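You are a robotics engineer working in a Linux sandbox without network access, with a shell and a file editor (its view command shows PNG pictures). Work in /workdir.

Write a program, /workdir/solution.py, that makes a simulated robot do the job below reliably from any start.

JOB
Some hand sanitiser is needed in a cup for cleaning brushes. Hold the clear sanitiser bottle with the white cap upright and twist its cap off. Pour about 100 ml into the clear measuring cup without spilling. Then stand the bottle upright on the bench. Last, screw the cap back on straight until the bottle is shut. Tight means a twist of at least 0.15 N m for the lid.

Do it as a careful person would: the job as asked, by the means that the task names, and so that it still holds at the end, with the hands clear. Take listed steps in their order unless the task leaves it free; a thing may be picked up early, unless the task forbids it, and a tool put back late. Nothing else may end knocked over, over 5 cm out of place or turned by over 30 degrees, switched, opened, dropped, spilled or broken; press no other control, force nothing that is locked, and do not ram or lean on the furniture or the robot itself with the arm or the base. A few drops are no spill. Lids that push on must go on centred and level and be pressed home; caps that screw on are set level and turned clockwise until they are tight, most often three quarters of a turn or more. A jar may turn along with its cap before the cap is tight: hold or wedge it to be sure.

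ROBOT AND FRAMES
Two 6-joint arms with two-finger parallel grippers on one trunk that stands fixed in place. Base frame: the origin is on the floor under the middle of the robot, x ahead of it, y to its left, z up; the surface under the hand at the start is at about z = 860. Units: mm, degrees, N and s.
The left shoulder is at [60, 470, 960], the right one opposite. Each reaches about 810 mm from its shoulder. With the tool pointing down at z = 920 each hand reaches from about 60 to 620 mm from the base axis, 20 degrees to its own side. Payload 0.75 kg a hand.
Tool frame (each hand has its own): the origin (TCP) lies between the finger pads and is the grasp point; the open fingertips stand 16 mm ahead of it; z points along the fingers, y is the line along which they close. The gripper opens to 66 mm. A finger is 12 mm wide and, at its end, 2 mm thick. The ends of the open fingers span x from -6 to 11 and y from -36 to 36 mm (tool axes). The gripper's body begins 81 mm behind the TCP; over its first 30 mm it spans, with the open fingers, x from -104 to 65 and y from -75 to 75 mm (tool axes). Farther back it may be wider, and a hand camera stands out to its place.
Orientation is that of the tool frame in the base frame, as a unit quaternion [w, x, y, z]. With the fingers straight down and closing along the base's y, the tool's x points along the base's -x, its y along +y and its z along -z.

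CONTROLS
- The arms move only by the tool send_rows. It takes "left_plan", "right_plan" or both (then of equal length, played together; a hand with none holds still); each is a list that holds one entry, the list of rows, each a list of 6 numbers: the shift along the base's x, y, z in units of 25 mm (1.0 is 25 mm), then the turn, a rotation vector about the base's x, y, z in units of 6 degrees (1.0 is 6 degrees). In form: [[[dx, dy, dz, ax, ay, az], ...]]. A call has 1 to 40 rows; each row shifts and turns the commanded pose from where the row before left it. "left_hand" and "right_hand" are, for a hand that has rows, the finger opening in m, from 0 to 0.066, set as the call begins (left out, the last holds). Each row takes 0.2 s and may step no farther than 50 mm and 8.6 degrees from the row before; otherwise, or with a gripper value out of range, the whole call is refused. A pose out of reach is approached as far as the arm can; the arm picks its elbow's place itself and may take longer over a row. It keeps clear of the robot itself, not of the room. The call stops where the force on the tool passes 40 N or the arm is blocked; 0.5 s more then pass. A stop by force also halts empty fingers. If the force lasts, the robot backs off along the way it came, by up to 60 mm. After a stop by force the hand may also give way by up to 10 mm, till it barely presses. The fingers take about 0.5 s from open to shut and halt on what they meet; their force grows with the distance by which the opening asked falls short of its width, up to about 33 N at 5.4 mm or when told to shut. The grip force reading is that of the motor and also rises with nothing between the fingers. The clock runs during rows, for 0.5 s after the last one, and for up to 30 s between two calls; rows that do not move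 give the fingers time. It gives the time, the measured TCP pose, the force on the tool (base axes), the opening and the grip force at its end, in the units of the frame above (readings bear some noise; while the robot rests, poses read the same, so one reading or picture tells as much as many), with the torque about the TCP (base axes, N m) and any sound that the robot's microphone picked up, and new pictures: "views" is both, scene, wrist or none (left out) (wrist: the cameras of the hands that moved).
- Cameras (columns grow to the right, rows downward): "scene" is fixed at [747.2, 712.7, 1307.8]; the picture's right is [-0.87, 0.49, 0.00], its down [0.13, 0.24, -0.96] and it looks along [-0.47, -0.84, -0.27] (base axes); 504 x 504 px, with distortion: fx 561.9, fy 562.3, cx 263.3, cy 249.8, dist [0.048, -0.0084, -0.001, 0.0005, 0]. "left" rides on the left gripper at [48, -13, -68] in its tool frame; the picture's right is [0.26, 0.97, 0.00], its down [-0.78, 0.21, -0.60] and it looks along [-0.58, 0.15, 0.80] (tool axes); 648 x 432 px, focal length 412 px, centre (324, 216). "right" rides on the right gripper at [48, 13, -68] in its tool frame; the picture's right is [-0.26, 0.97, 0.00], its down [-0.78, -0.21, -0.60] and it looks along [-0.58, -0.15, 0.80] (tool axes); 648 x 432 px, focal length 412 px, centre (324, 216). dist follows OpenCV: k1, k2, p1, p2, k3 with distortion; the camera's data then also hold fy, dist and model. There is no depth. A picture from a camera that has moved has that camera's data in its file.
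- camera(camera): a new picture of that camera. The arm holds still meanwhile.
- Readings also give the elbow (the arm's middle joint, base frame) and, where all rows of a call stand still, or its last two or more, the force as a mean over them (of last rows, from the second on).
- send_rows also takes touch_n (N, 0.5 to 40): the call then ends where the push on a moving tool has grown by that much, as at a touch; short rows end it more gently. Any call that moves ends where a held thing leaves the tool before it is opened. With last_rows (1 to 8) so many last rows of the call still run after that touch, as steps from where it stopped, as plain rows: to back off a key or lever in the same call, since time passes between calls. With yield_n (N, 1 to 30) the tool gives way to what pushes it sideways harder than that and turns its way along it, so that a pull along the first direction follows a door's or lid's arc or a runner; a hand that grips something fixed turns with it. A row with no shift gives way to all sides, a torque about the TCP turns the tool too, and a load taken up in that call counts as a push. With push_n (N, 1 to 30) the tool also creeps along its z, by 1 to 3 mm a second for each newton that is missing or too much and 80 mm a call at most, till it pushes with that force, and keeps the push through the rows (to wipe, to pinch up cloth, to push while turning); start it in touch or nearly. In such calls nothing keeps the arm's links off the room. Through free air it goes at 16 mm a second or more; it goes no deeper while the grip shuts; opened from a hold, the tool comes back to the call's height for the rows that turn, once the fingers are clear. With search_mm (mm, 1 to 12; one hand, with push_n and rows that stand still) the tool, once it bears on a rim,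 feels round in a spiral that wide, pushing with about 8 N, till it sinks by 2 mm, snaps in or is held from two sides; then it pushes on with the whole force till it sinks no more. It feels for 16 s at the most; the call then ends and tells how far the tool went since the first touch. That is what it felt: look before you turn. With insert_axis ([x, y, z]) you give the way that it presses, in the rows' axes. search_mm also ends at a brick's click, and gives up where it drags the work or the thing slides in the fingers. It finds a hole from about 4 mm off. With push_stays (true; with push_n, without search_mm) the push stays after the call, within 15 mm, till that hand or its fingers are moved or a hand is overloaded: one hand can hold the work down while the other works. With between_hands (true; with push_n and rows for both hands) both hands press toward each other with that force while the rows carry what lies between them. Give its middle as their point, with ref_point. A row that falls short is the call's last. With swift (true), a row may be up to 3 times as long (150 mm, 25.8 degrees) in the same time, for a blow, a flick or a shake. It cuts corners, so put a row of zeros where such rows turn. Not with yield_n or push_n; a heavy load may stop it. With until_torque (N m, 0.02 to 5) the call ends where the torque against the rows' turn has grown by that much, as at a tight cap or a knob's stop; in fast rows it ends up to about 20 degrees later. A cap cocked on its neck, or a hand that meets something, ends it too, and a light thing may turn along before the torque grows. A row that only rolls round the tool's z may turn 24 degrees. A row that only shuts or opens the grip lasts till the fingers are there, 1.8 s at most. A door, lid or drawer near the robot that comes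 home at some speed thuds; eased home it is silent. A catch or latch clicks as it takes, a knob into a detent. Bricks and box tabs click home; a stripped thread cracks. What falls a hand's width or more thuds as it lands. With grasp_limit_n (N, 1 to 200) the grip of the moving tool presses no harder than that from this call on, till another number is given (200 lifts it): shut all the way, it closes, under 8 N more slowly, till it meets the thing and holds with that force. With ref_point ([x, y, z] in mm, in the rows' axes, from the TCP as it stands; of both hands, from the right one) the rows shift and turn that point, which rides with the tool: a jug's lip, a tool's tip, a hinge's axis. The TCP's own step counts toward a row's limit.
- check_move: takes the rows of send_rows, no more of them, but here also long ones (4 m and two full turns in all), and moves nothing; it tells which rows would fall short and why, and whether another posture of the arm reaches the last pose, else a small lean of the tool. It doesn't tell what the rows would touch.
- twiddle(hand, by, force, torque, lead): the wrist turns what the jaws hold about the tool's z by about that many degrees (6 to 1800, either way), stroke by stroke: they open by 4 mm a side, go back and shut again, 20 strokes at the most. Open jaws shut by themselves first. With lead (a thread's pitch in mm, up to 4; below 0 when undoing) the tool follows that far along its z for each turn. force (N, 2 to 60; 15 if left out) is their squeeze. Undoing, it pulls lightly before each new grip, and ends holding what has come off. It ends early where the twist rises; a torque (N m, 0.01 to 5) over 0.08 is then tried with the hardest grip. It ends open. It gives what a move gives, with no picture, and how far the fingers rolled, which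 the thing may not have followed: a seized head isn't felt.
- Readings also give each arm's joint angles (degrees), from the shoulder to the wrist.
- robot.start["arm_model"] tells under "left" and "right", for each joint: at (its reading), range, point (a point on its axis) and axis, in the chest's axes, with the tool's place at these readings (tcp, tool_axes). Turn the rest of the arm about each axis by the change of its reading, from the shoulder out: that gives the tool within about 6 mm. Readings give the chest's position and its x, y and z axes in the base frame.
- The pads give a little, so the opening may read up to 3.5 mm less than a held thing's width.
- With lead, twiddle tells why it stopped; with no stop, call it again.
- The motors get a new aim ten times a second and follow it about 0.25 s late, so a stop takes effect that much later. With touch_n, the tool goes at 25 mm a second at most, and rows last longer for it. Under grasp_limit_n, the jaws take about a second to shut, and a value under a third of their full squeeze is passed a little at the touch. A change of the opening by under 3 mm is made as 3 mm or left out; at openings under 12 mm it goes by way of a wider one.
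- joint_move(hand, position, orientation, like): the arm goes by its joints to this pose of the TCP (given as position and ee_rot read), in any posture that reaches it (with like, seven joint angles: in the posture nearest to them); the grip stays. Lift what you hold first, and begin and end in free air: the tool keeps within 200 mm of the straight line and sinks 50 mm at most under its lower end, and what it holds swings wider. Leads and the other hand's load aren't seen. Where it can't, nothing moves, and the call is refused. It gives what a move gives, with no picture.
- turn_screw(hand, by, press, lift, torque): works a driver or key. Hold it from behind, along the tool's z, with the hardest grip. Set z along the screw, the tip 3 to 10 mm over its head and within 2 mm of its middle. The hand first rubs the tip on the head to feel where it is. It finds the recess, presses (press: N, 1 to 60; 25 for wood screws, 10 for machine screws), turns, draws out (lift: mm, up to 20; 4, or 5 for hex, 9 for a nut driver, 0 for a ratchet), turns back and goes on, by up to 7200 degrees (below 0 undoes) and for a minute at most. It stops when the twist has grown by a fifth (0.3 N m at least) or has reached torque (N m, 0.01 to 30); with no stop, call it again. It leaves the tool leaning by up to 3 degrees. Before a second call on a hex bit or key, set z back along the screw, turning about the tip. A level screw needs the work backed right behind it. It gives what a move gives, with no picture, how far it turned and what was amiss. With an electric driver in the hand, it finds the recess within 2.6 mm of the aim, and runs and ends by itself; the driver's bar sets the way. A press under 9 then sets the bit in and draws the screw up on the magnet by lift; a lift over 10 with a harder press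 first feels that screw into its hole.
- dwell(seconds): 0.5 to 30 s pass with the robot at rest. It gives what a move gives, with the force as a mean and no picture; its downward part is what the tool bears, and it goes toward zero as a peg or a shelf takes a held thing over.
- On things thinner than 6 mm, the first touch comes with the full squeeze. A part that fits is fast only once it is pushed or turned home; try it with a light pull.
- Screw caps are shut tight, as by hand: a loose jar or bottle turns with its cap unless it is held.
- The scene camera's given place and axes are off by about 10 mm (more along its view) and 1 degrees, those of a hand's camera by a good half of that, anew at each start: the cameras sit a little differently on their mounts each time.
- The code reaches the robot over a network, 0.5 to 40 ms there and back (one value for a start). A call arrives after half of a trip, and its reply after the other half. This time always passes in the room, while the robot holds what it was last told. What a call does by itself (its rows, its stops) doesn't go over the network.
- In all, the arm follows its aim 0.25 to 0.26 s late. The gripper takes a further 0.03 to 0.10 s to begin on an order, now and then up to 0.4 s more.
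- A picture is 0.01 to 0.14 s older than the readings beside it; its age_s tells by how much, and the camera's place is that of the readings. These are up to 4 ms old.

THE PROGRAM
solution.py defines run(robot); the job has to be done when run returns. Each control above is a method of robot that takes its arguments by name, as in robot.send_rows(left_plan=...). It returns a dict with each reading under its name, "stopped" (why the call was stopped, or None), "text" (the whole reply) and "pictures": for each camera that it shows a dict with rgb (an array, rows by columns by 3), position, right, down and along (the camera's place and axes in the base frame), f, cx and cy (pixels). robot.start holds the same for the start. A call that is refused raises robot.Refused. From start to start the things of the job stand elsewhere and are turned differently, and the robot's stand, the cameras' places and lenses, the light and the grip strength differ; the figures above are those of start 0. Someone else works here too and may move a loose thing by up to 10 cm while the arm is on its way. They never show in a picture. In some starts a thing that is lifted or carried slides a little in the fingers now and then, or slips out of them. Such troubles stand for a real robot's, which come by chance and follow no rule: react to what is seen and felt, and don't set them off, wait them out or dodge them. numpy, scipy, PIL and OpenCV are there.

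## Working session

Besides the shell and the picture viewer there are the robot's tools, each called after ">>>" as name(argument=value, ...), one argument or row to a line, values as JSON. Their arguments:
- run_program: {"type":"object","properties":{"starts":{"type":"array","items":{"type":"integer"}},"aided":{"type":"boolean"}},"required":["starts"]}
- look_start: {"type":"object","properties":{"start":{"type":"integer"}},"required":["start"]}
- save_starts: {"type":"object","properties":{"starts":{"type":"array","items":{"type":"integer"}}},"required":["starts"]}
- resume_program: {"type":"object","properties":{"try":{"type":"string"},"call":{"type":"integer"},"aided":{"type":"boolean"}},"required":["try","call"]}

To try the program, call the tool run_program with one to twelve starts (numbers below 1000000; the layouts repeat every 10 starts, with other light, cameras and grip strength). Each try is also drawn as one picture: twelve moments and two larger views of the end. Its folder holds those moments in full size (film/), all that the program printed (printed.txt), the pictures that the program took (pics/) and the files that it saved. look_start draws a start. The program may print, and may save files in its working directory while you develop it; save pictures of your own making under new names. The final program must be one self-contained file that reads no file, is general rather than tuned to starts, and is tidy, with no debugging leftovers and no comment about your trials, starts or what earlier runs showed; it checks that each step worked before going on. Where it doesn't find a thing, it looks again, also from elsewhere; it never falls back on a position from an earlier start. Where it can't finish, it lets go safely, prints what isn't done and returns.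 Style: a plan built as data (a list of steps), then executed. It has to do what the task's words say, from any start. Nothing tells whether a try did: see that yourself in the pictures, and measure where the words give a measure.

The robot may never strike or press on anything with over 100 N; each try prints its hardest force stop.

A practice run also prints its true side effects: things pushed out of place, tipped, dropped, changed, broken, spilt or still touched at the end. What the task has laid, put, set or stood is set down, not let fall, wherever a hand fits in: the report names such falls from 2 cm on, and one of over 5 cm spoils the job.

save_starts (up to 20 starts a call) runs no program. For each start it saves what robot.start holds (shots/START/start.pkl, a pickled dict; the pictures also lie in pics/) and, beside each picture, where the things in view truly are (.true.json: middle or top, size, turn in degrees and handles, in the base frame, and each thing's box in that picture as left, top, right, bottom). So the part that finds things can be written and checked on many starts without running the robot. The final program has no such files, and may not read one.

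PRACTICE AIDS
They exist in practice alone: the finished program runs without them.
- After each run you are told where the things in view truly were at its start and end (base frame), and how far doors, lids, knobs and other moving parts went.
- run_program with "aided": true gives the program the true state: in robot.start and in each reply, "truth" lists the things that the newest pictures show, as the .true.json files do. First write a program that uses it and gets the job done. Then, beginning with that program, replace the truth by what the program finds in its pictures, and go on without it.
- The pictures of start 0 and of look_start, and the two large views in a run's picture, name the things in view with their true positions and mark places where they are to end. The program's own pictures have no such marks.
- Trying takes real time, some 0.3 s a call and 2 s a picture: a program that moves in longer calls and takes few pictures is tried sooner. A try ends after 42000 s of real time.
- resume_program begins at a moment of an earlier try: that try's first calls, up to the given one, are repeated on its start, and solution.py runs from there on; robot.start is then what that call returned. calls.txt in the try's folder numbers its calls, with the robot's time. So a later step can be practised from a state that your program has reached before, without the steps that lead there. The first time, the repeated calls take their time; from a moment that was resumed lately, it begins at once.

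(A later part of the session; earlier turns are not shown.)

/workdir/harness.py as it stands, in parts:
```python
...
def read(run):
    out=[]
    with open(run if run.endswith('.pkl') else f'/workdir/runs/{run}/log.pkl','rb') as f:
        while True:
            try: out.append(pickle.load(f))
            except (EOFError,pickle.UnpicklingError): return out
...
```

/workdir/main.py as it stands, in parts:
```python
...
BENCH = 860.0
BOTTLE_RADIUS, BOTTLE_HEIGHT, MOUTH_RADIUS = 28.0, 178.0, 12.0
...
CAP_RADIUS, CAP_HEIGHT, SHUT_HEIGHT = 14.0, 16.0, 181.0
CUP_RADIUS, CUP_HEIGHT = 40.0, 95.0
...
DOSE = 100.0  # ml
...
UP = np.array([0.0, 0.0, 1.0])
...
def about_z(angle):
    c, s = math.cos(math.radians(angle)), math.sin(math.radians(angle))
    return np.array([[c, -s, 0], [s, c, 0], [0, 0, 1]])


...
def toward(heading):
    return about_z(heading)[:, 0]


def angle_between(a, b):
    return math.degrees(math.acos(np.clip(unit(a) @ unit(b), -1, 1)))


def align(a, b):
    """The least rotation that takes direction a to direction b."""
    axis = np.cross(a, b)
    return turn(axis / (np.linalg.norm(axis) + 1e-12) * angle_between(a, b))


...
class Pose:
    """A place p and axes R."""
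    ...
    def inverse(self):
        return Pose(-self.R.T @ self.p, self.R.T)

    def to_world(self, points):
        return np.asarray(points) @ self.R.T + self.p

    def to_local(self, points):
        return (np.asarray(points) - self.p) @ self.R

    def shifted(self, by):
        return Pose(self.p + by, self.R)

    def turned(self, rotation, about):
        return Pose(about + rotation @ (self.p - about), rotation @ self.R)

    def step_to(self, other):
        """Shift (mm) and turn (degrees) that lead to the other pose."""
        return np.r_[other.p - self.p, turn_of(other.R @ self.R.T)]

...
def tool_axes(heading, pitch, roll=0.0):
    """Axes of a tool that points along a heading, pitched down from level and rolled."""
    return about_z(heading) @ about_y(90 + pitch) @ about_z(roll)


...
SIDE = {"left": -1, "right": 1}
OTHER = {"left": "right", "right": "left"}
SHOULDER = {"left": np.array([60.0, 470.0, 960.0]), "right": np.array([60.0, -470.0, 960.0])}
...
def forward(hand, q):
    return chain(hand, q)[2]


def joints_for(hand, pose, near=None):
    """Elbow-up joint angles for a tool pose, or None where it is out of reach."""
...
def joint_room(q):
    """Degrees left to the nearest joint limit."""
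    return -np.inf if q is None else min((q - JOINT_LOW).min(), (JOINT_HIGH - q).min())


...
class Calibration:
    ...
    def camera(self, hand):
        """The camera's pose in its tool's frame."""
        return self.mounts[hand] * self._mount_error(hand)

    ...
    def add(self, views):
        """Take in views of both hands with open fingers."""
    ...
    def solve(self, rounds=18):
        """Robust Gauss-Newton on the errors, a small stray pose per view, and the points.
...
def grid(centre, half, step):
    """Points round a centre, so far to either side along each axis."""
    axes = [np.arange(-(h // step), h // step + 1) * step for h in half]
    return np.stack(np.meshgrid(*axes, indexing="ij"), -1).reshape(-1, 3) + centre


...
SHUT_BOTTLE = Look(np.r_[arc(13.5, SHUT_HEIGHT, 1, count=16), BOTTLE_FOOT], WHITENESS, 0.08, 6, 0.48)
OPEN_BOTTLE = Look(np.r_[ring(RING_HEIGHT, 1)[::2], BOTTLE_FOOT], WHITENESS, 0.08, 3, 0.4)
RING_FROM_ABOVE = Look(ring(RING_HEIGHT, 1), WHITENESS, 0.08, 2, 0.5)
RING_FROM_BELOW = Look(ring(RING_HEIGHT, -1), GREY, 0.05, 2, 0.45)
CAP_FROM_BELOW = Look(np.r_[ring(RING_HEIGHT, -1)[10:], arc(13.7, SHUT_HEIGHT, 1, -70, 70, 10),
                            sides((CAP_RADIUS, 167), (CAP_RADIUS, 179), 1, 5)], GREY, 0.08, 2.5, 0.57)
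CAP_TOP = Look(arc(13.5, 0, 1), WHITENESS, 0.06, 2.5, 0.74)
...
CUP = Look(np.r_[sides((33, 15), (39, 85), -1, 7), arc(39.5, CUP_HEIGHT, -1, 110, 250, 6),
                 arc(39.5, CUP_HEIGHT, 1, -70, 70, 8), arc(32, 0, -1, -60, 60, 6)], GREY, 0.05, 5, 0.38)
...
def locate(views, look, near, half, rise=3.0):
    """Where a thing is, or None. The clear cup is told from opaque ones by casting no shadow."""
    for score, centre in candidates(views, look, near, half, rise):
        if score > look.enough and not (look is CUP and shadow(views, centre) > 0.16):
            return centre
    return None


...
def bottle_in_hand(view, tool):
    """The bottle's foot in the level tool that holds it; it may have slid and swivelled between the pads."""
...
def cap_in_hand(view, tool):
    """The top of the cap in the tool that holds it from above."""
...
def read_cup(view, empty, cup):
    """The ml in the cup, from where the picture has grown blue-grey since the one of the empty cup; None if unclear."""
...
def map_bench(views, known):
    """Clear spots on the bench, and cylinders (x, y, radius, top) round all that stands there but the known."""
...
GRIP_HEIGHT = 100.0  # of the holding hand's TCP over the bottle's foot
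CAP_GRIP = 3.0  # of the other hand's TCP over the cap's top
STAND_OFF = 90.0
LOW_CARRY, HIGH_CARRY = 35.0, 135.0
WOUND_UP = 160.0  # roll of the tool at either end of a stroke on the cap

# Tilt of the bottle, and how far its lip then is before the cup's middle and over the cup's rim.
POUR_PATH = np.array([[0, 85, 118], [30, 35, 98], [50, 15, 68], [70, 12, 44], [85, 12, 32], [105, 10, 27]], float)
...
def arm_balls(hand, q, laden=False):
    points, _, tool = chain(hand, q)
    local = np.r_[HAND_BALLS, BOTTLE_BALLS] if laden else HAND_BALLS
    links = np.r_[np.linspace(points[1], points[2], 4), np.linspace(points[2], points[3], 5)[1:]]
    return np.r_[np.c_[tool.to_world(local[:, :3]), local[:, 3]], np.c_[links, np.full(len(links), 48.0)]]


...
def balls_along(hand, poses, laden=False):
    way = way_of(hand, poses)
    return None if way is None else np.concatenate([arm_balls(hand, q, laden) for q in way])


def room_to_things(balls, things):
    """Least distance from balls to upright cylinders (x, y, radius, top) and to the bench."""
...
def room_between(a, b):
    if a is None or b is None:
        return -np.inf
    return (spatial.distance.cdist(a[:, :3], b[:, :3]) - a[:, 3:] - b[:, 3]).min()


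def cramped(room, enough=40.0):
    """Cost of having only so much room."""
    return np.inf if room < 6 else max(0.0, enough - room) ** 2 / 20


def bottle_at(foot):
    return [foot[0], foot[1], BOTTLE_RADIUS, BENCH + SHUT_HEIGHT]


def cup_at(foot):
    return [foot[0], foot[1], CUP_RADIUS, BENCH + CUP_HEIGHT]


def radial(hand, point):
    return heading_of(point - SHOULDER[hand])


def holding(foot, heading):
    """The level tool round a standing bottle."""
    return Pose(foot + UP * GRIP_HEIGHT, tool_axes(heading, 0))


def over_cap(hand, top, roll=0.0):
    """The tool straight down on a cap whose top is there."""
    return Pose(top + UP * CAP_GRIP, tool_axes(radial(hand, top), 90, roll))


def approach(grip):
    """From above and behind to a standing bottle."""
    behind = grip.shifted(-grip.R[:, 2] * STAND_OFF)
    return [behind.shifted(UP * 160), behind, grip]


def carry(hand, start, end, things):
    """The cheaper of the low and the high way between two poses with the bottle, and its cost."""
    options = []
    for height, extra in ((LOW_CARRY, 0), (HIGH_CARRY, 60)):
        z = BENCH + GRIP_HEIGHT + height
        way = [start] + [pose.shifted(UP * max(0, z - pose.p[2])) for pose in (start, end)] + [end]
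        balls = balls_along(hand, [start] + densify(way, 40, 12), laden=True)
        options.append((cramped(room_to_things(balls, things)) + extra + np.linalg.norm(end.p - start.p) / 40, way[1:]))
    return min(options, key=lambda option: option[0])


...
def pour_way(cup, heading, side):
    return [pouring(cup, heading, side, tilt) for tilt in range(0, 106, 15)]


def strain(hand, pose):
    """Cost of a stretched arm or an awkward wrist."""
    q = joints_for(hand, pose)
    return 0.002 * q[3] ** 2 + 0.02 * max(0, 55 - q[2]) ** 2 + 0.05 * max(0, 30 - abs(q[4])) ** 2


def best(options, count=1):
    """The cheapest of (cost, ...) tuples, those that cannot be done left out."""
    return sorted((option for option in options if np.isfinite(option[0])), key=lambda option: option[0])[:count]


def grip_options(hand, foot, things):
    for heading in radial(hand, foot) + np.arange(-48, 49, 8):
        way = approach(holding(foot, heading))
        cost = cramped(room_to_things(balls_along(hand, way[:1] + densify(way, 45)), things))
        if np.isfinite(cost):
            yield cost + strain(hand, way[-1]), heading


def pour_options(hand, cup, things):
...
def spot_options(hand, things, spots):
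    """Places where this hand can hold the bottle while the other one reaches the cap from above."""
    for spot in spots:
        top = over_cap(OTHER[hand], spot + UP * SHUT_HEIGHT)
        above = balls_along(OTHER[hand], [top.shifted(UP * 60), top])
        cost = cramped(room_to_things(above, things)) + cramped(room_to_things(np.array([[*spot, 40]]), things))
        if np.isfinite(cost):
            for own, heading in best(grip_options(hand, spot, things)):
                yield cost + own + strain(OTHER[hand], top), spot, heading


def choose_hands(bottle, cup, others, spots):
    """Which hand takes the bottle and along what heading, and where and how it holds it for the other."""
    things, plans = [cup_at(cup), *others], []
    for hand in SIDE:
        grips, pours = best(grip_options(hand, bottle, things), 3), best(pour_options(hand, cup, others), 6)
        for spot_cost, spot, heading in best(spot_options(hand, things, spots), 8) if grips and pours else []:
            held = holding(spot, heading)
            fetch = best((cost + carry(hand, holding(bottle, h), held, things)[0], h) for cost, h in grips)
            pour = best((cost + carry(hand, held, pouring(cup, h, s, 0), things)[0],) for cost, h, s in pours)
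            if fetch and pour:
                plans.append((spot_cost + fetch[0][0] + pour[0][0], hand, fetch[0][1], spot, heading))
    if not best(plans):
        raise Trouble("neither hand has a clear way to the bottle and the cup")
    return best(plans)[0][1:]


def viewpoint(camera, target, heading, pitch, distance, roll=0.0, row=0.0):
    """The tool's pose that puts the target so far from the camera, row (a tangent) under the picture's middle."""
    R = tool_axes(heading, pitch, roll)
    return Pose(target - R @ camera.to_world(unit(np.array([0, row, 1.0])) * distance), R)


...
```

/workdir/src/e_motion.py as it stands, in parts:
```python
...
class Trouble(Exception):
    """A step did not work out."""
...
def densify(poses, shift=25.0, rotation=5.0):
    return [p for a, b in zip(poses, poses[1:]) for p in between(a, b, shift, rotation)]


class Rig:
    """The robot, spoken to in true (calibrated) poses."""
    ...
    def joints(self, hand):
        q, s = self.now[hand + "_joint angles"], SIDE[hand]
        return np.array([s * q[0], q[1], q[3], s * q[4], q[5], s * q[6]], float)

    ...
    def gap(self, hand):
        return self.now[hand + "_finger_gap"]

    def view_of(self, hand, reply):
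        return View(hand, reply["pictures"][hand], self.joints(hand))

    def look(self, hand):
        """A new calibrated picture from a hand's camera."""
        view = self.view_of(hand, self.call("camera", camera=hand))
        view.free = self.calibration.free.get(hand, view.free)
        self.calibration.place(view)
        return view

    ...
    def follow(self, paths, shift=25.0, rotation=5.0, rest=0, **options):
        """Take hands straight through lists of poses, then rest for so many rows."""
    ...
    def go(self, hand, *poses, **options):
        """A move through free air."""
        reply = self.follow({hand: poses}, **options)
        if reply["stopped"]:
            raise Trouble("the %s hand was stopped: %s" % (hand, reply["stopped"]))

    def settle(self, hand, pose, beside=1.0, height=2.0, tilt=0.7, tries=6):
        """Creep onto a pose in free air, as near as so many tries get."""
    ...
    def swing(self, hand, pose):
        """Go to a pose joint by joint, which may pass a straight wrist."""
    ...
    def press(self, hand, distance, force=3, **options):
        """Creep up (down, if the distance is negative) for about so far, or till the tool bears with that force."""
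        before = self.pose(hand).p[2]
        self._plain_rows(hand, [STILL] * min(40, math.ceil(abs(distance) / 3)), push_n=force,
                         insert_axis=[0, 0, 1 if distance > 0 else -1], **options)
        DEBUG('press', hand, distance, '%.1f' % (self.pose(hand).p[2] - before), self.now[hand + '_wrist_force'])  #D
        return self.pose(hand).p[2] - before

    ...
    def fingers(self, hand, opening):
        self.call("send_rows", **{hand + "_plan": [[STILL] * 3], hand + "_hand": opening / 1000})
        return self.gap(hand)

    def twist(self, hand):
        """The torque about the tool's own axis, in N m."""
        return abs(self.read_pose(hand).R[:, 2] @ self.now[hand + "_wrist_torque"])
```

```bash
cd /workdir && python - <<'E'
p='/workdir/src/e_motion.py'; s=open(p).read()
s=s[:s.index('    def twist(')].rstrip()+'\n'
open(p,'w').write(s)

p='/workdir/src/f_plan.py'; s=open(p).read()
s=s.replace('''def over_cap(hand, top, roll=0.0):
    """The tool straight down on a cap whose top is there."""
    return Pose(top + UP * CAP_GRIP, tool_axes(radial(hand, top), 90, roll))
''','''def over_cap(hand, top, roll=0.0):
    """The tool straight down on a cap whose top is there."""
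    return Pose(top, tool_axes(radial(hand, top), 90, roll)) * Pose([-1, 0, -CAP_GRIP])


def raised(pose, z):
    return pose.shifted(UP * max(0, z - pose.p[2]))
''')
s=s.replace('''        z = BENCH + GRIP_HEIGHT + height
        way = [start] + [pose.shifted(UP * max(0, z - pose.p[2])) for pose in (start, end)] + [end]
''','''        way = [start] + [raised(pose, BENCH + GRIP_HEIGHT + height) for pose in (start, end)] + [end]
''')
s=s.replace('''def cup_at(foot):
    return [foot[0], foot[1], CUP_RADIUS, BENCH + CUP_HEIGHT]
''','''def cup_at(foot):
    return [foot[0], foot[1], CUP_RADIUS, BENCH + CUP_HEIGHT]


def cap_at(top):
    return [top[0], top[1], CAP_RADIUS, top[2]]
''')
s=s.replace('''        above = balls_along(OTHER[hand], [top.shifted(UP * 60), top])
''','''        above = balls_along(OTHER[hand], [top.shifted(UP * (CAP_LIFT + 25)), top])
''')
s=s.replace('''WOUND_UP = 160.0''','''CAP_LIFT = 58.0  # from the shut cap to where the neck's ring shows beyond it
WOUND_UP = 160.0''')
s=s.replace('''        for spot_cost, spot, heading in best(spot_options(hand, things, spots), 8) if grips and pours else []:
            held = holding(spot, heading)
            fetch = best((cost + carry(hand, holding(bottle, h), held, things)[0], h) for cost, h in grips)
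''','''        for spot_cost, spot, heading in best(spot_options(hand, things, [bottle, *spots]), 8) if grips and pours else []:
            held = holding(spot, heading)
            fetch = best((cost + carry(hand, holding(bottle, h), held, things)[0], h) for cost, h in grips)
''')
a=s.index('def viewpoint(')
s=s[:a]+'''def lookouts(hand, camera, target, ranges, things, busy):
    """Poses, at the given (pitch, distance), from which a camera sees the target past the busy other arm."""
    for heading in radial(hand, target) + np.arange(-60, 61, 15):
        for rank, (pitch, distance) in enumerate(ranges):
            R = tool_axes(heading, pitch)
            pose = Pose(target - R @ camera.to_world(UP * distance), R)
            balls = balls_along(hand, [pose.shifted(UP * 50), pose])
            sight = np.c_[np.linspace(pose.to_world(camera.p), target - UP * 20, 10), np.full(10, 20.0)]
            cost = cramped(room_to_things(balls, things)) + cramped(room_between(balls, busy), 60)
            cost += cramped(room_between(sight, busy), 30) + cramped(room_to_things(sight[:6], things), 20)
            if np.isfinite(cost):
                yield cost + strain(hand, pose) + 8 * rank, pose


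def choose_pour(hand, camera, start, cup, others):
    """Heading and side to pour from, and the pose from which the other hand, with that camera, watches."""
    things, options = [cup_at(cup), *others], []
    for cost, heading, side in best(pour_options(hand, cup, others), 10):
        carry_cost, way = carry(hand, start, pouring(cup, heading, side, 0), things)
        if np.isfinite(carry_cost):
            poses = [start] + densify([start, *way], 100, 30) + pour_way(cup, heading, side)[2::2]
            busy = np.concatenate([balls_along(hand, [pose], laden=True) for pose in poses])
            for watch_cost, watch in best(lookouts(OTHER[hand], camera, cup + UP * 45, WATCHING, things, busy)):
                options.append((cost + carry_cost + watch_cost, heading, side, watch))
    if not best(options):
        raise Trouble("there is no clear way to pour into the cup and watch it")
    return best(options)[0][1:]


def cap_ways(hand, top, things, busy):
    """Poses on a cap on the bench whose top is there, with the hand rolled this way or that."""
    for roll in np.linspace(-WOUND_UP, WOUND_UP, 9):
        pose = over_cap(hand, top, roll)
        balls = balls_along(hand, [pose.shifted(UP * z) for z in (230, 150, 100, 50, 0)])
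        cost = cramped(room_to_things(balls, things)) + cramped(room_between(balls, busy), 60)
        if np.isfinite(cost):
            yield cost + strain(hand, pose) + (roll + WOUND_UP) / 20, pose


def choose_cap_place(hand, bottle, cup, spots, things, busy):
    """The pose in which to lay the cap down: near the bottle, and out of its way to the cup."""
    track, options = np.linspace(bottle, cup, 12), []
    for spot in sorted(spots, key=lambda spot: np.linalg.norm(spot - bottle) + np.linalg.norm(spot - SHOULDER[hand])):
        cost = cramped(np.linalg.norm(track - spot, axis=1).min() - 80, 70) + np.linalg.norm(spot - bottle) / 10
        if np.isfinite(cost) and len(options) < 30:
            options += [(cost + own, pose) for own, pose in best(cap_ways(hand, spot + UP * CAP_HEIGHT, things, busy))]
    if not best(options):
        raise Trouble("there is no room to lay the cap down")
    return best(options)[0][1]


def by_joints(hand, start, end, step):
    """Joint angles on the way, at most step apart, as a swing goes; None if either end is out of reach."""
    a, b = joints_for(hand, start), joints_for(hand, end)
    if min(joint_room(a), joint_room(b)) < 3:
        return None
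    return np.linspace(a, b, math.ceil(np.abs(b - a).max() / step + 1e-6) + 1)


def choose_flight(hand, start, end, things, busy):
    """The poses, at or above both ends, between which an empty hand can swing clear of everything."""
    options = []
    for heights in grid([BENCH + 240, BENCH + 240, 0], [140, 140, 0], 70)[:, :2]:
        a, b = raised(start, heights[0]), raised(end, heights[1])
        way = by_joints(hand, a, b, 12)
        if way is not None and min(way[0, 2], way[-1, 2]) > 24:
            balls = np.concatenate([arm_balls(hand, q) for q in way])
            room = min(room_to_things(balls, things), room_between(balls, busy), balls[:, 2].min() - BENCH - 40)
            options.append((cramped(room, 70) + (a.p[2] + b.p[2]) / 10, a, b))
    if not best(options):
        raise Trouble("the %s arm has no clear way" % hand)
    return best(options)[0][1:]
'''
s=s.replace('''# Tilt of the bottle,''','''# Pitch of the tool and distance of its camera, the best first.
WATCHING = ((68, 270), (60, 300), (68, 340), (56, 380), (50, 450))
SEEKING = ((78, 340), (68, 400), (58, 480))

# Tilt of the bottle,''')
open(p,'w').write(s)
E
cat > src/g_steps.py <<'E'
# ---------------------------------------------------------------- the steps

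# Poses (x, y, z, heading, pitch, roll) of the right hand; the left hand mirrors them.
SURVEY = np.array([(350, -430, 1190, 90, 90, -5), (360, -340, 1170, -15, 70, -80), (210, -320, 1210, -5, 85, -80),
                   (310, -350, 1180, 75, 35, 90), (280, -200, 1210, 50, 85, 70), (240, -160, 1180, 65, 70, 70)], float)
ELSEWHERE = np.array([25, -20, 0, -8, -4, 12], float)  # added to them for each further survey
PARKED = (280, -330, 1190, 35, 90, 0)
MOVED = 15.0  # a thing found farther than this from its place has been moved
FIRST_TILT, LAST_TILT = 66.0, 104.0


def mirrored(hand, stop):
    x, y, z, heading, pitch, roll = stop
    return Pose([x, y * SIDE[hand], z], tool_axes(heading * SIDE[hand], pitch, roll * SIDE[hand]))


class Job:
    """What is known and what has been chosen so far."""

    def __init__(self, robot):
        self.rig = Rig(robot)
        self.surveys = 0
        self.bottle = self.cup = None  # their feet
        self.cap = None  # its top, while it lies on the bench
        self.capped = True
        self.shut = None  # height of the shut cap's top, as the helper sees it
        self.spots, self.others = [], []
        self.holder = self.helper = None  # the hands for the bottle and for the cap
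        self.spot = self.heading = None  # where and how the bottle is held for the helper
        self.in_hand = None  # the bottle's foot in the holder's tool
        self.pour_heading = self.pour_side = None
        self.empty = None  # the helper's view of the empty cup
        self.poured = 0.0

    def clutter(self):
        """All that stands on the bench but the bottle and the cup."""
        others = [o for o in self.others if min(math.dist(o[:2], p[:2]) for p in (self.bottle, self.cup)) > 45]
        return others if self.cap is None else [cap_at(self.cap), *others]

    def things(self):
        """All that the bottle has to keep clear of."""
        return [cup_at(self.cup), *self.clutter()]

    def everything(self):
        return self.things() if self.holds_bottle() else [bottle_at(self.bottle), *self.things()]

    def other_arm(self, hand):
        other = OTHER[hand]
        return arm_balls(other, self.rig.joints(other), laden=other == self.holder and self.holds_bottle())

    def holds_bottle(self):
        return self.holder is not None and 42 < self.rig.gap(self.holder) < 60

    def holds_cap(self):
        return self.helper is not None and 21 < self.rig.gap(self.helper) < 31

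    def pouring(self, tilt):
        return pouring(self.cup, self.pour_heading, self.pour_side, tilt, self.in_hand)

    def tilt(self):
        return angle_between((self.rig.pose(self.holder) * self.in_hand).R[:, 2], UP)

    def see_grip(self):
        """Look how the bottle sits in the fingers now."""
        if not self.holds_bottle():
            raise Trouble("the bottle has slipped out")
        self.in_hand = bottle_in_hand(self.rig.look(self.holder), self.rig.pose(self.holder)) or self.in_hand

    def travel(self, hand, pose):
        """Take an empty hand to a pose, over everything on the bench."""
        start = self.rig.pose(hand)
        up, over = choose_flight(hand, start, pose, self.everything(), self.other_arm(hand))
        if up.p[2] > start.p[2] + 5:
            self.rig.go(hand, up)
        self.rig.swing(hand, over)
        self.rig.go(hand, pose, rest=2)

    def seek(self, hand, look, near, height):
        """Look for a thing, with its middle at that height, from one side after another."""
        target = np.r_[near[:2], BENCH + height]
        options = best(lookouts(hand, self.rig.calibration.camera(hand), target, SEEKING, self.everything(),
                                self.other_arm(hand)), 27)
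        views = []
        while options and len(views) < 4:
            pose = options[0][1]
            options = [option for option in options if np.linalg.norm(option[1].p - pose.p) > 90]
            self.travel(hand, pose)
            views.append(self.rig.look(hand))
            found = locate(views, look, near, 70 + 60 * len(views))
            if found is not None:
                return found
        raise Trouble("it is not to be seen near (%.0f, %.0f)" % (near[0], near[1]))


def on_bench(foot):
    return np.r_[foot[:2], BENCH]


def survey(job):
    rig = job.rig
    first = [rig.view_of(hand, rig.robot.start) for hand in SIDE if not job.surveys and "pictures" in rig.now]
    stops, views = (SURVEY + job.surveys * ELSEWHERE)[::-1 if job.surveys % 2 else 1], first
    job.surveys += 1
    for stop in stops:
        ways = {hand: by_joints(hand, rig.pose(hand), mirrored(hand, stop), 6) for hand in SIDE}
        rig.follow({hand: [forward(hand, q) for q in way[1:]] for hand, way in ways.items()}, 45, 8, rest=4)
        views += [rig.look(hand) for hand in SIDE]
    rig.calibration.add(views)
    if rig.calibration.solve() < 400:
        raise Trouble("the pictures share too little to calibrate the arms")
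    DEBUG('cal', rig.calibration.errors, rig.calibration.lift)  #D
    found = [locate(views, look, np.array([480, 0, BENCH]), (260, 480)) for look in (SHUT_BOTTLE, CUP)]
    for name, foot in zip(("bottle", "cup"), found):
        if foot is None:
            raise Trouble("the %s is not to be seen" % name)
    job.bottle, job.cup = (on_bench(foot) for foot in found)
    job.spots, job.others = map_bench(views, found)


def share_work(job):
    job.holder, _, job.spot, job.heading = choose_hands(job.bottle, job.cup, job.clutter(), job.spots)
    job.helper = OTHER[job.holder]
    DEBUG('hands', job.holder, job.spot, job.heading)  #D
    job.travel(job.helper, mirrored(job.helper, PARKED))


def back_off(job):
    """Open the holder's fingers and take them back and up from the bottle."""
    rig, hand = job.rig, job.holder
    rig.fingers(hand, 66)
    tool = rig.pose(hand)
    if tool.p[2] < BENCH + SHUT_HEIGHT and abs(tool.R[2, 2]) < 0.3:
        inside = STAND_OFF - tool.to_local(job.bottle)[2]
        rig.go(hand, *approach(tool.shifted(tool.R[:, 2] * (STAND_OFF - np.clip(inside, 0, STAND_OFF))))[1::-1], shift=15)


def close_on_bottle(job, heading):
    rig, hand = job.rig, job.holder
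    grip = holding(job.bottle, heading)
    rig.go(hand, grip, shift=10)
    rig.settle(hand, grip, beside=2, height=4, tries=3)
    rig.fingers(hand, 0)
    job.in_hand = rig.pose(hand).inverse() * Pose(job.bottle, about_z(heading))
    job.see_grip()


def take_bottle(job):
    rig, hand = job.rig, job.holder
    back_off(job)
    before = job.bottle
    job.bottle = on_bench(job.seek(hand, SHUT_BOTTLE if job.capped else OPEN_BOTTLE, job.bottle, 110))
    if job.capped and np.linalg.norm(job.bottle - before) > MOVED:
        job.travel(hand, mirrored(hand, PARKED))
        share_work(job)
        hand = job.holder
    grips = best((cost + 0.05 * abs(heading - radial(hand, job.bottle) - job.heading + radial(hand, job.spot)), heading)
                 for cost, heading in grip_options(hand, job.bottle, job.things()))
    if not grips:
        raise Trouble("there is no clear way to the bottle")
    heading = grips[0][1]
    job.travel(hand, approach(holding(job.bottle, heading))[0])
    for distance in (STAND_OFF, 55):
        rig.go(hand, holding(job.bottle - toward(heading) * distance, heading), shift=20, rest=2)
        seen = locate([rig.look(hand)], CAP_FROM_BELOW if job.capped else RING_FROM_BELOW, job.bottle, 110)
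        if seen is None or np.linalg.norm(seen - job.bottle) > MOVED:
            raise Trouble("the bottle is not where it was")
        job.bottle = on_bench(seen)
    close_on_bottle(job, heading)


def carry_bottle(job, end):
    """Carry the upright bottle till it is over, or at, a pose."""
    rig, hand = job.rig, job.holder
    cost, (up, over, _) = carry(hand, rig.pose(hand), end, job.things())
    if not np.isfinite(cost):
        raise Trouble("there is no clear way to carry the bottle")
    rig.go(hand, up, shift=12)
    job.see_grip()
    slid = max(0.0, np.linalg.norm(job.in_hand.p) - GRIP_HEIGHT)
    rig.go(hand, *[pose.shifted(UP * slid) for pose in (up, over)], shift=20, rest=1)
    job.see_grip()


def set_bottle_down(job, foot):
    """Lower the bottle, truly upright, onto the bench and open the fingers."""
    rig, hand = job.rig, job.holder
    bottle = rig.pose(hand) * job.in_hand
    above = Pose(foot + UP * 14, align(bottle.R[:, 2], UP) @ bottle.R) * job.in_hand.inverse()
    rig.go(hand, above, shift=12)
    rig.settle(hand, above, beside=3, height=8, tilt=1, tries=3)
    job.see_grip()
    for _ in range(3):
        height = (rig.pose(hand) * job.in_hand).p[2] - BENCH
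        if rig.press(hand, -max(height, 0) - 15) > -height - 8 and (rig.pose(hand) * job.in_hand).p[2] < BENCH + 8:
            job.bottle = on_bench((rig.pose(hand) * job.in_hand).p)
            rig.fingers(hand, 66)
            return
    raise Trouble("the bottle does not come down on the bench")


def stand_bottle(job):
    rig, hand = job.rig, job.holder
    if np.linalg.norm((rig.pose(hand) * job.in_hand).p - job.spot) < 8:
        return
    carry_bottle(job, holding(job.spot, job.heading))
    set_bottle_down(job, job.spot)
    seen = locate([rig.look(hand)], RING_FROM_BELOW, job.bottle, 16)
    if seen is None:
        raise Trouble("the bottle is not seen standing between the fingers")
    job.bottle = on_bench(seen)
    close_on_bottle(job, job.heading)


def close_on_cap(job, pose):
    """From a little above a pose on the cap, centre the helper on it and grip it. Returns where its top was."""
    rig, hand = job.rig, job.helper
    top = locate([rig.look(hand)], CAP_TOP, pose.p - UP * CAP_GRIP, 110)
    if top is None or math.dist(top[:2], pose.p[:2]) > MOVED:
        raise Trouble("the cap is not where it was")
    pose = Pose(top, pose.R) * Pose([-1, 0, -CAP_GRIP])
    rig.go(hand, pose.shifted(UP * 20), pose, shift=7)
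    rig.settle(hand, pose, beside=1.2, height=1.8, tries=4)
    rig.fingers(hand, 0)
    if not job.holds_cap():
        rig.fingers(hand, 66)
        raise Trouble("the fingers have missed the cap")
    return top


def twist_cap_off(job):
    rig, hand = job.rig, job.helper
    rig.fingers(hand, 66)
    pose = over_cap(hand, job.bottle + UP * SHUT_HEIGHT, WOUND_UP)
    job.travel(hand, pose.shifted(UP * 35))
    top = close_on_cap(job, pose)
    job.shut = job.shut or top[2]
    for _ in range(4):
        rig.roll(hand, -WOUND_UP, 10, rise=4)
        bottle = rig.pose(job.holder).p[2]
        rise = rig.press(hand, 12)
        if rise - (rig.pose(job.holder).p[2] - bottle) > 8:
            break
        rig.press(hand, -rise - 3, force=2)
        rig.fingers(hand, 48)
        rig.roll(hand, WOUND_UP, 22)
        rig.fingers(hand, 0)
    else:
        raise Trouble("the cap does not come off")
    rig.go(hand, raised(rig.pose(hand), job.shut + CAP_GRIP + CAP_LIFT), shift=10, rest=2)
    view = rig.look(hand)
    if locate([view], RING_FROM_ABOVE, job.bottle, 25) is None or not cap_in_hand(view, rig.pose(hand)):
        raise Trouble("the cap is not seen to have left the neck")
    job.capped = False


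def lay_cap_down(job):
    rig, hand = job.rig, job.helper
    pose = choose_cap_place(hand, job.bottle, job.cup, job.spots, job.everything(), job.other_arm(hand))
    job.cap = pose.p - UP * CAP_GRIP
    rig.go(hand, raised(pose, rig.pose(hand).p[2]), pose.shifted(UP * 25), rest=1)
    held = cap_in_hand(rig.look(hand), rig.pose(hand))
    if not held:
        raise Trouble("the cap has slipped out")
    level = rig.pose(hand).turned(align((rig.pose(hand) * held).R[:, 2], UP), (rig.pose(hand) * held).p)
    rig.settle(hand, level, beside=4, height=8, tilt=2, tries=2)
    rig.press(hand, BENCH - (rig.pose(hand) * held).p[2])
    job.cap = (rig.pose(hand) * held).p
    if job.cap[2] > BENCH + CAP_HEIGHT + 8:
        raise Trouble("the cap does not come down on the bench")
    rig.fingers(hand, 66)
    rig.go(hand, rig.pose(hand).shifted(UP * 60), shift=15, rest=2)
    seen = locate([rig.look(hand)], CAP_TOP, job.cap, 110)
    job.cap = job.cap if seen is None else seen


def see_cup(job):
    """The helper's view of the cup, which has to stand where it stood."""
    view = job.rig.look(job.helper)
    seen = locate([view], CUP, job.cup, 8)
    if seen is None or np.linalg.norm(seen - job.cup) > MOVED:
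        raise Trouble("the cup is not where it was")
    return view, seen


def watch_cup(job):
    rig, hand = job.rig, job.helper
    for _ in range(3):
        job.pour_heading, job.pour_side, pose = choose_pour(
            job.holder, rig.calibration.camera(hand), rig.pose(job.holder), job.cup, job.clutter())
        DEBUG('pour', job.pour_heading, job.pour_side, pose.p, pose.R[:, 2] * 100)  #D
        job.travel(hand, pose)
        before, seen = job.cup, locate([rig.look(hand)], CUP, job.cup, 130)
        job.cup = on_bench(job.seek(hand, CUP, job.cup, 50) if seen is None else seen)
        if seen is not None and np.linalg.norm(job.cup - before) < MOVED:
            return
    raise Trouble("the cup cannot be kept in view")


def tip(job, tilt, pace=5.0, **options):
    """Tip the bottle, with its lip over the cup, from where it is to another tilt."""
    tilts = np.linspace(job.tilt(), tilt, math.ceil(abs(tilt - job.tilt()) / pace + 1e-6) + 1)[1:]
    job.rig.go(job.holder, *[job.pouring(t) for t in tilts], rotation=pace + 1, **options)


def dose(job, cup, tilt):
    """Tip further, slowly, till the cup is about to hold its dose; then stop the flow and read the still cup."""
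    rig, rate, blind = job.rig, 0.0, 0
    time, seen = rig.now["t"], job.poured > 0
    while job.poured + 0.8 * rate < DOSE - 3 and tilt < LAST_TILT and blind < 3:
        wanted = 9.0 if job.poured < 0.7 * DOSE else 5.0
        tilt += np.clip(0.5 + 0.1 * (wanted - rate), -0.5, 0.8 if seen else 1.3)
        rig.go(job.holder, job.pouring(tilt), rest=1)
        reading = read_cup(rig.look(job.helper), job.empty, cup, job.poured - 10)
        blind = blind + 1 if reading is None and seen else 0
        if reading is not None:
            rate = max(0.0, 0.4 * rate + 0.6 * (reading - job.poured) / (rig.now["t"] - time))
            job.poured, time, seen = reading, rig.now["t"], True
        DEBUG('dose %.1f %.1f' % (tilt, job.tilt()), reading, '%.1f' % rate, (rig.pose(job.holder) * job.in_hand).to_world([0, 0, 178]) - cup)  #D
    tip(job, tilt - 12, pace=4, rest=8)
    reading = read_cup(rig.look(job.helper), job.empty, cup, job.poured - 20)
    DEBUG('still', reading)  #D
    if reading is None:
        raise Trouble("the level in the cup cannot be read")
    job.poured = reading
    return tilt


def pour(job):
    rig = job.rig
    carry_bottle(job, job.pouring(0))
    see_cup(job)
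    tip(job, 55)
    job.see_grip()
    tip(job, FIRST_TILT, pace=3)
    rig.settle(job.holder, job.pouring(FIRST_TILT), beside=3, height=4, tilt=1, tries=2)
    view, cup = see_cup(job)
    job.empty, tilt = view if job.poured == 0 else job.empty, FIRST_TILT
    for _ in range(6):
        tilt = dose(job, cup, tilt) - 2
        if job.poured > DOSE - 8 or tilt > LAST_TILT - 3:
            break
        tip(job, tilt, pace=2.5)
    right_bottle(job)


def right_bottle(job):
    if job.holds_bottle() and job.tilt() > 15:
        tip(job, 0, rest=1)


def pick_cap_up(job):
    rig, hand = job.rig, job.helper
    rig.fingers(hand, 66)
    for height in (120, 35):
        ways = best(cap_ways(hand, job.cap, [t for t in job.everything() if t != cap_at(job.cap)], job.other_arm(hand)))
        if not ways:
            raise Trouble("there is no clear way to the cap")
        pose = ways[0][1]
        if height > 100:
            job.travel(hand, pose.shifted(UP * height))
            seen = locate([rig.look(hand)], CAP_TOP, job.cap, 130)
            job.cap = job.seek(hand, CAP_TOP, job.cap, CAP_HEIGHT) if seen is None else seen
        elif np.abs(rig.pose(hand).step_to(pose.shifted(UP * 120))).max() < MOVED:
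            rig.go(hand, pose.shifted(UP * height), rest=2)
        else:
            job.travel(hand, pose.shifted(UP * height))
    close_on_cap(job, pose)
    rig.go(hand, raised(rig.pose(hand), job.shut + CAP_GRIP + CAP_LIFT), shift=20)


def take_cap(job):
    (twist_cap_off if job.capped else pick_cap_up)(job)


def set_cap_on(job):
    rig, hand = job.rig, job.helper
    foot = job.bottle + UP * (job.shut - BENCH - SHUT_HEIGHT)
    over = over_cap(hand, foot + UP * (SHUT_HEIGHT + CAP_LIFT), -WOUND_UP)
    rig.go(hand, raised(rig.pose(hand), over.p[2]))
    rig.roll(hand, -WOUND_UP, 12)
    rig.go(hand, over, shift=20)
    rig.settle(hand, over, beside=3, height=4, tries=2)
    view = rig.look(hand)
    foot, held = locate([view], RING_FROM_ABOVE, foot, 25, rise=1), cap_in_hand(view, rig.pose(hand))
    if foot is None or not held:
        raise Trouble("the neck and the cap are not both to be seen")
    cap = rig.pose(hand) * held
    ready = Pose(foot + UP * (BOTTLE_HEIGHT + CAP_HEIGHT + 5), align(cap.R[:, 2], UP) @ cap.R) * held.inverse()
    rig.go(hand, ready, shift=8)
    rig.settle(hand, ready, beside=0.7, height=3, tries=8)
    for options in ({}, {"search_mm": 5}):
        rig.press(hand, -24, **options)
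        DEBUG('seat', (rig.pose(hand) * held).p - foot - UP * SHUT_HEIGHT)  #D
        if (rig.pose(hand) * held).p[2] < job.shut + 8.5:
            job.cap, job.capped = None, True
            return
    raise Trouble("the cap does not sink onto the neck")


def screw_cap_on(job):
    rig, hand = job.rig, job.helper
    set_cap_on(job)
    resisted = 0
    for _ in range(8):
        if rig.joints(hand)[5] > WOUND_UP - 35:
            rig.fingers(hand, 48)
            rig.roll(hand, -WOUND_UP, 22)
            rig.fingers(hand, 0)
        before = rig.joints(hand)[5]
        stopped = rig.roll(hand, WOUND_UP, 8, until_torque=0.22, push_n=2)["stopped"] or ""
        resisted = ("torque" in stopped) * (1 + resisted * (rig.joints(hand)[5] - before < 30))
        DEBUG('screw', before, rig.joints(hand)[5], rig.pose(hand).p, rig.now[hand + '_wrist_torque'], rig.now[job.holder + '_wrist_torque'])  #D
        if resisted == 2:
            break
    rig.fingers(hand, 66)
    rig.go(hand, raised(rig.pose(hand), job.shut + CAP_GRIP + 35), shift=10, rest=2)
    top = locate([rig.look(hand)], CAP_TOP, np.r_[job.bottle[:2], job.shut], 25, rise=10)
    if resisted < 2 or top is None or top[2] > job.shut + 2.5:
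        raise Trouble("the cap is not shut tight")


def withdraw(job):
    back_off(job)
    job.travel(job.helper, mirrored(job.helper, PARKED))


def put_bottle_down(job):
    right_bottle(job)
    if job.holds_bottle() and (job.rig.pose(job.holder) * job.in_hand).p[2] > BENCH + 8:
        carry_bottle(job, holding(job.spot, job.heading))
        set_bottle_down(job, job.spot)


def put_cap_down(job):
    if job.holds_cap() and not job.capped:
        lay_cap_down(job)
    job.rig.fingers(job.helper, 66)
    job.rig.go(job.helper, raised(job.rig.pose(job.helper), BENCH + SHUT_HEIGHT + 40))
E
cat > src/h_run.py <<'E'
# ---------------------------------------------------------------- the plan

# A step is tried so many times. Before each try, whatever it needs and does not have is remedied.
Step = collections.namedtuple("Step", "name action needs tries")
Need = collections.namedtuple("Need", "met remedies")

BOTTLE_HELD = Need(Job.holds_bottle, (take_bottle,))
BOTTLE_STEADIED = Need(Job.holds_bottle, (take_bottle, stand_bottle))
CAP_HELD = Need(Job.holds_cap, (take_cap,))

PLAN = [
    Step("find the bottle and the cup", survey, (), 3),
    Step("share the work between the hands", share_work, (), 2),
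    Step("take the bottle", take_bottle, (), 4),
    Step("stand the bottle where both hands reach it", stand_bottle, (BOTTLE_HELD,), 4),
    Step("twist the cap off", twist_cap_off, (BOTTLE_STEADIED,), 3),
    Step("lay the cap down", lay_cap_down, (CAP_HELD,), 3),
    Step("bring the cup into view", watch_cup, (BOTTLE_STEADIED,), 2),
    Step("pour %.0f ml" % DOSE, pour, (BOTTLE_STEADIED,), 3),
    Step("stand the bottle on the bench", stand_bottle, (BOTTLE_HELD,), 4),
    Step("screw the cap on", screw_cap_on, (BOTTLE_STEADIED, CAP_HELD), 5),
    Step("take the hands away", withdraw, (), 2),
]
LETTING_GO = [put_bottle_down, put_cap_down, withdraw]


def attempt(job, step):
    """Whether the step has worked within its tries."""
    for _ in range(step.tries):
        DEBUG('STEP', step.name)  #D
        try:
            for need in step.needs:
                for remedy in () if need.met(job) else need.remedies:
                    remedy(job)
            step.action(job)
            return True
        except Trouble as trouble:
            print("Trying to %s: %s." % (step.name, trouble))
    return False


def run(robot):
    job = Job(robot)
    for k, step in enumerate(PLAN):
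        if not attempt(job, step):
            for action in LETTING_GO if job.holder else ():
                attempt(job, Step("let go safely", action, (), 2))
            print("Not done: %s." % "; ".join(left.name for left in PLAN[k:]))
            return
    print("Done: the cup reads %.0f ml, and the bottle stands shut." % job.poured)
E
cat > src/z_dev.py <<'E'
TAP = []
def DEBUG(*a):
    if TAP: print(TAP[0].n, 't%.0f' % TAP[0].t, *a)
E
cat > build.py <<'E'
"""src/*.py -> main.py (with #D debug lines) and final.py (without)."""
import glob
files=sorted(glob.glob('/workdir/src/*.py'))
open('/workdir/main.py','w').write('\n\n'.join(open(f).read() for f in files))
src='\n\n'.join(open(f).read() for f in files if 'z_dev' not in f)
open('/workdir/final.py','w').write(''.join(l for l in src.splitlines(True) if not l.rstrip().endswith('#D')))
E
python build.py; python -c "import main, final"; cat solution.py; git add -A >/dev/null; git commit -qm "steps draft" 2>&1 | tail -1
```

```text
import sys
sys.path.insert(0,'/workdir')
import harness,exp3
def run(robot): harness.run(robot,exp3.run)
bash: line 715: git: command not foundbash: git: command not found
```

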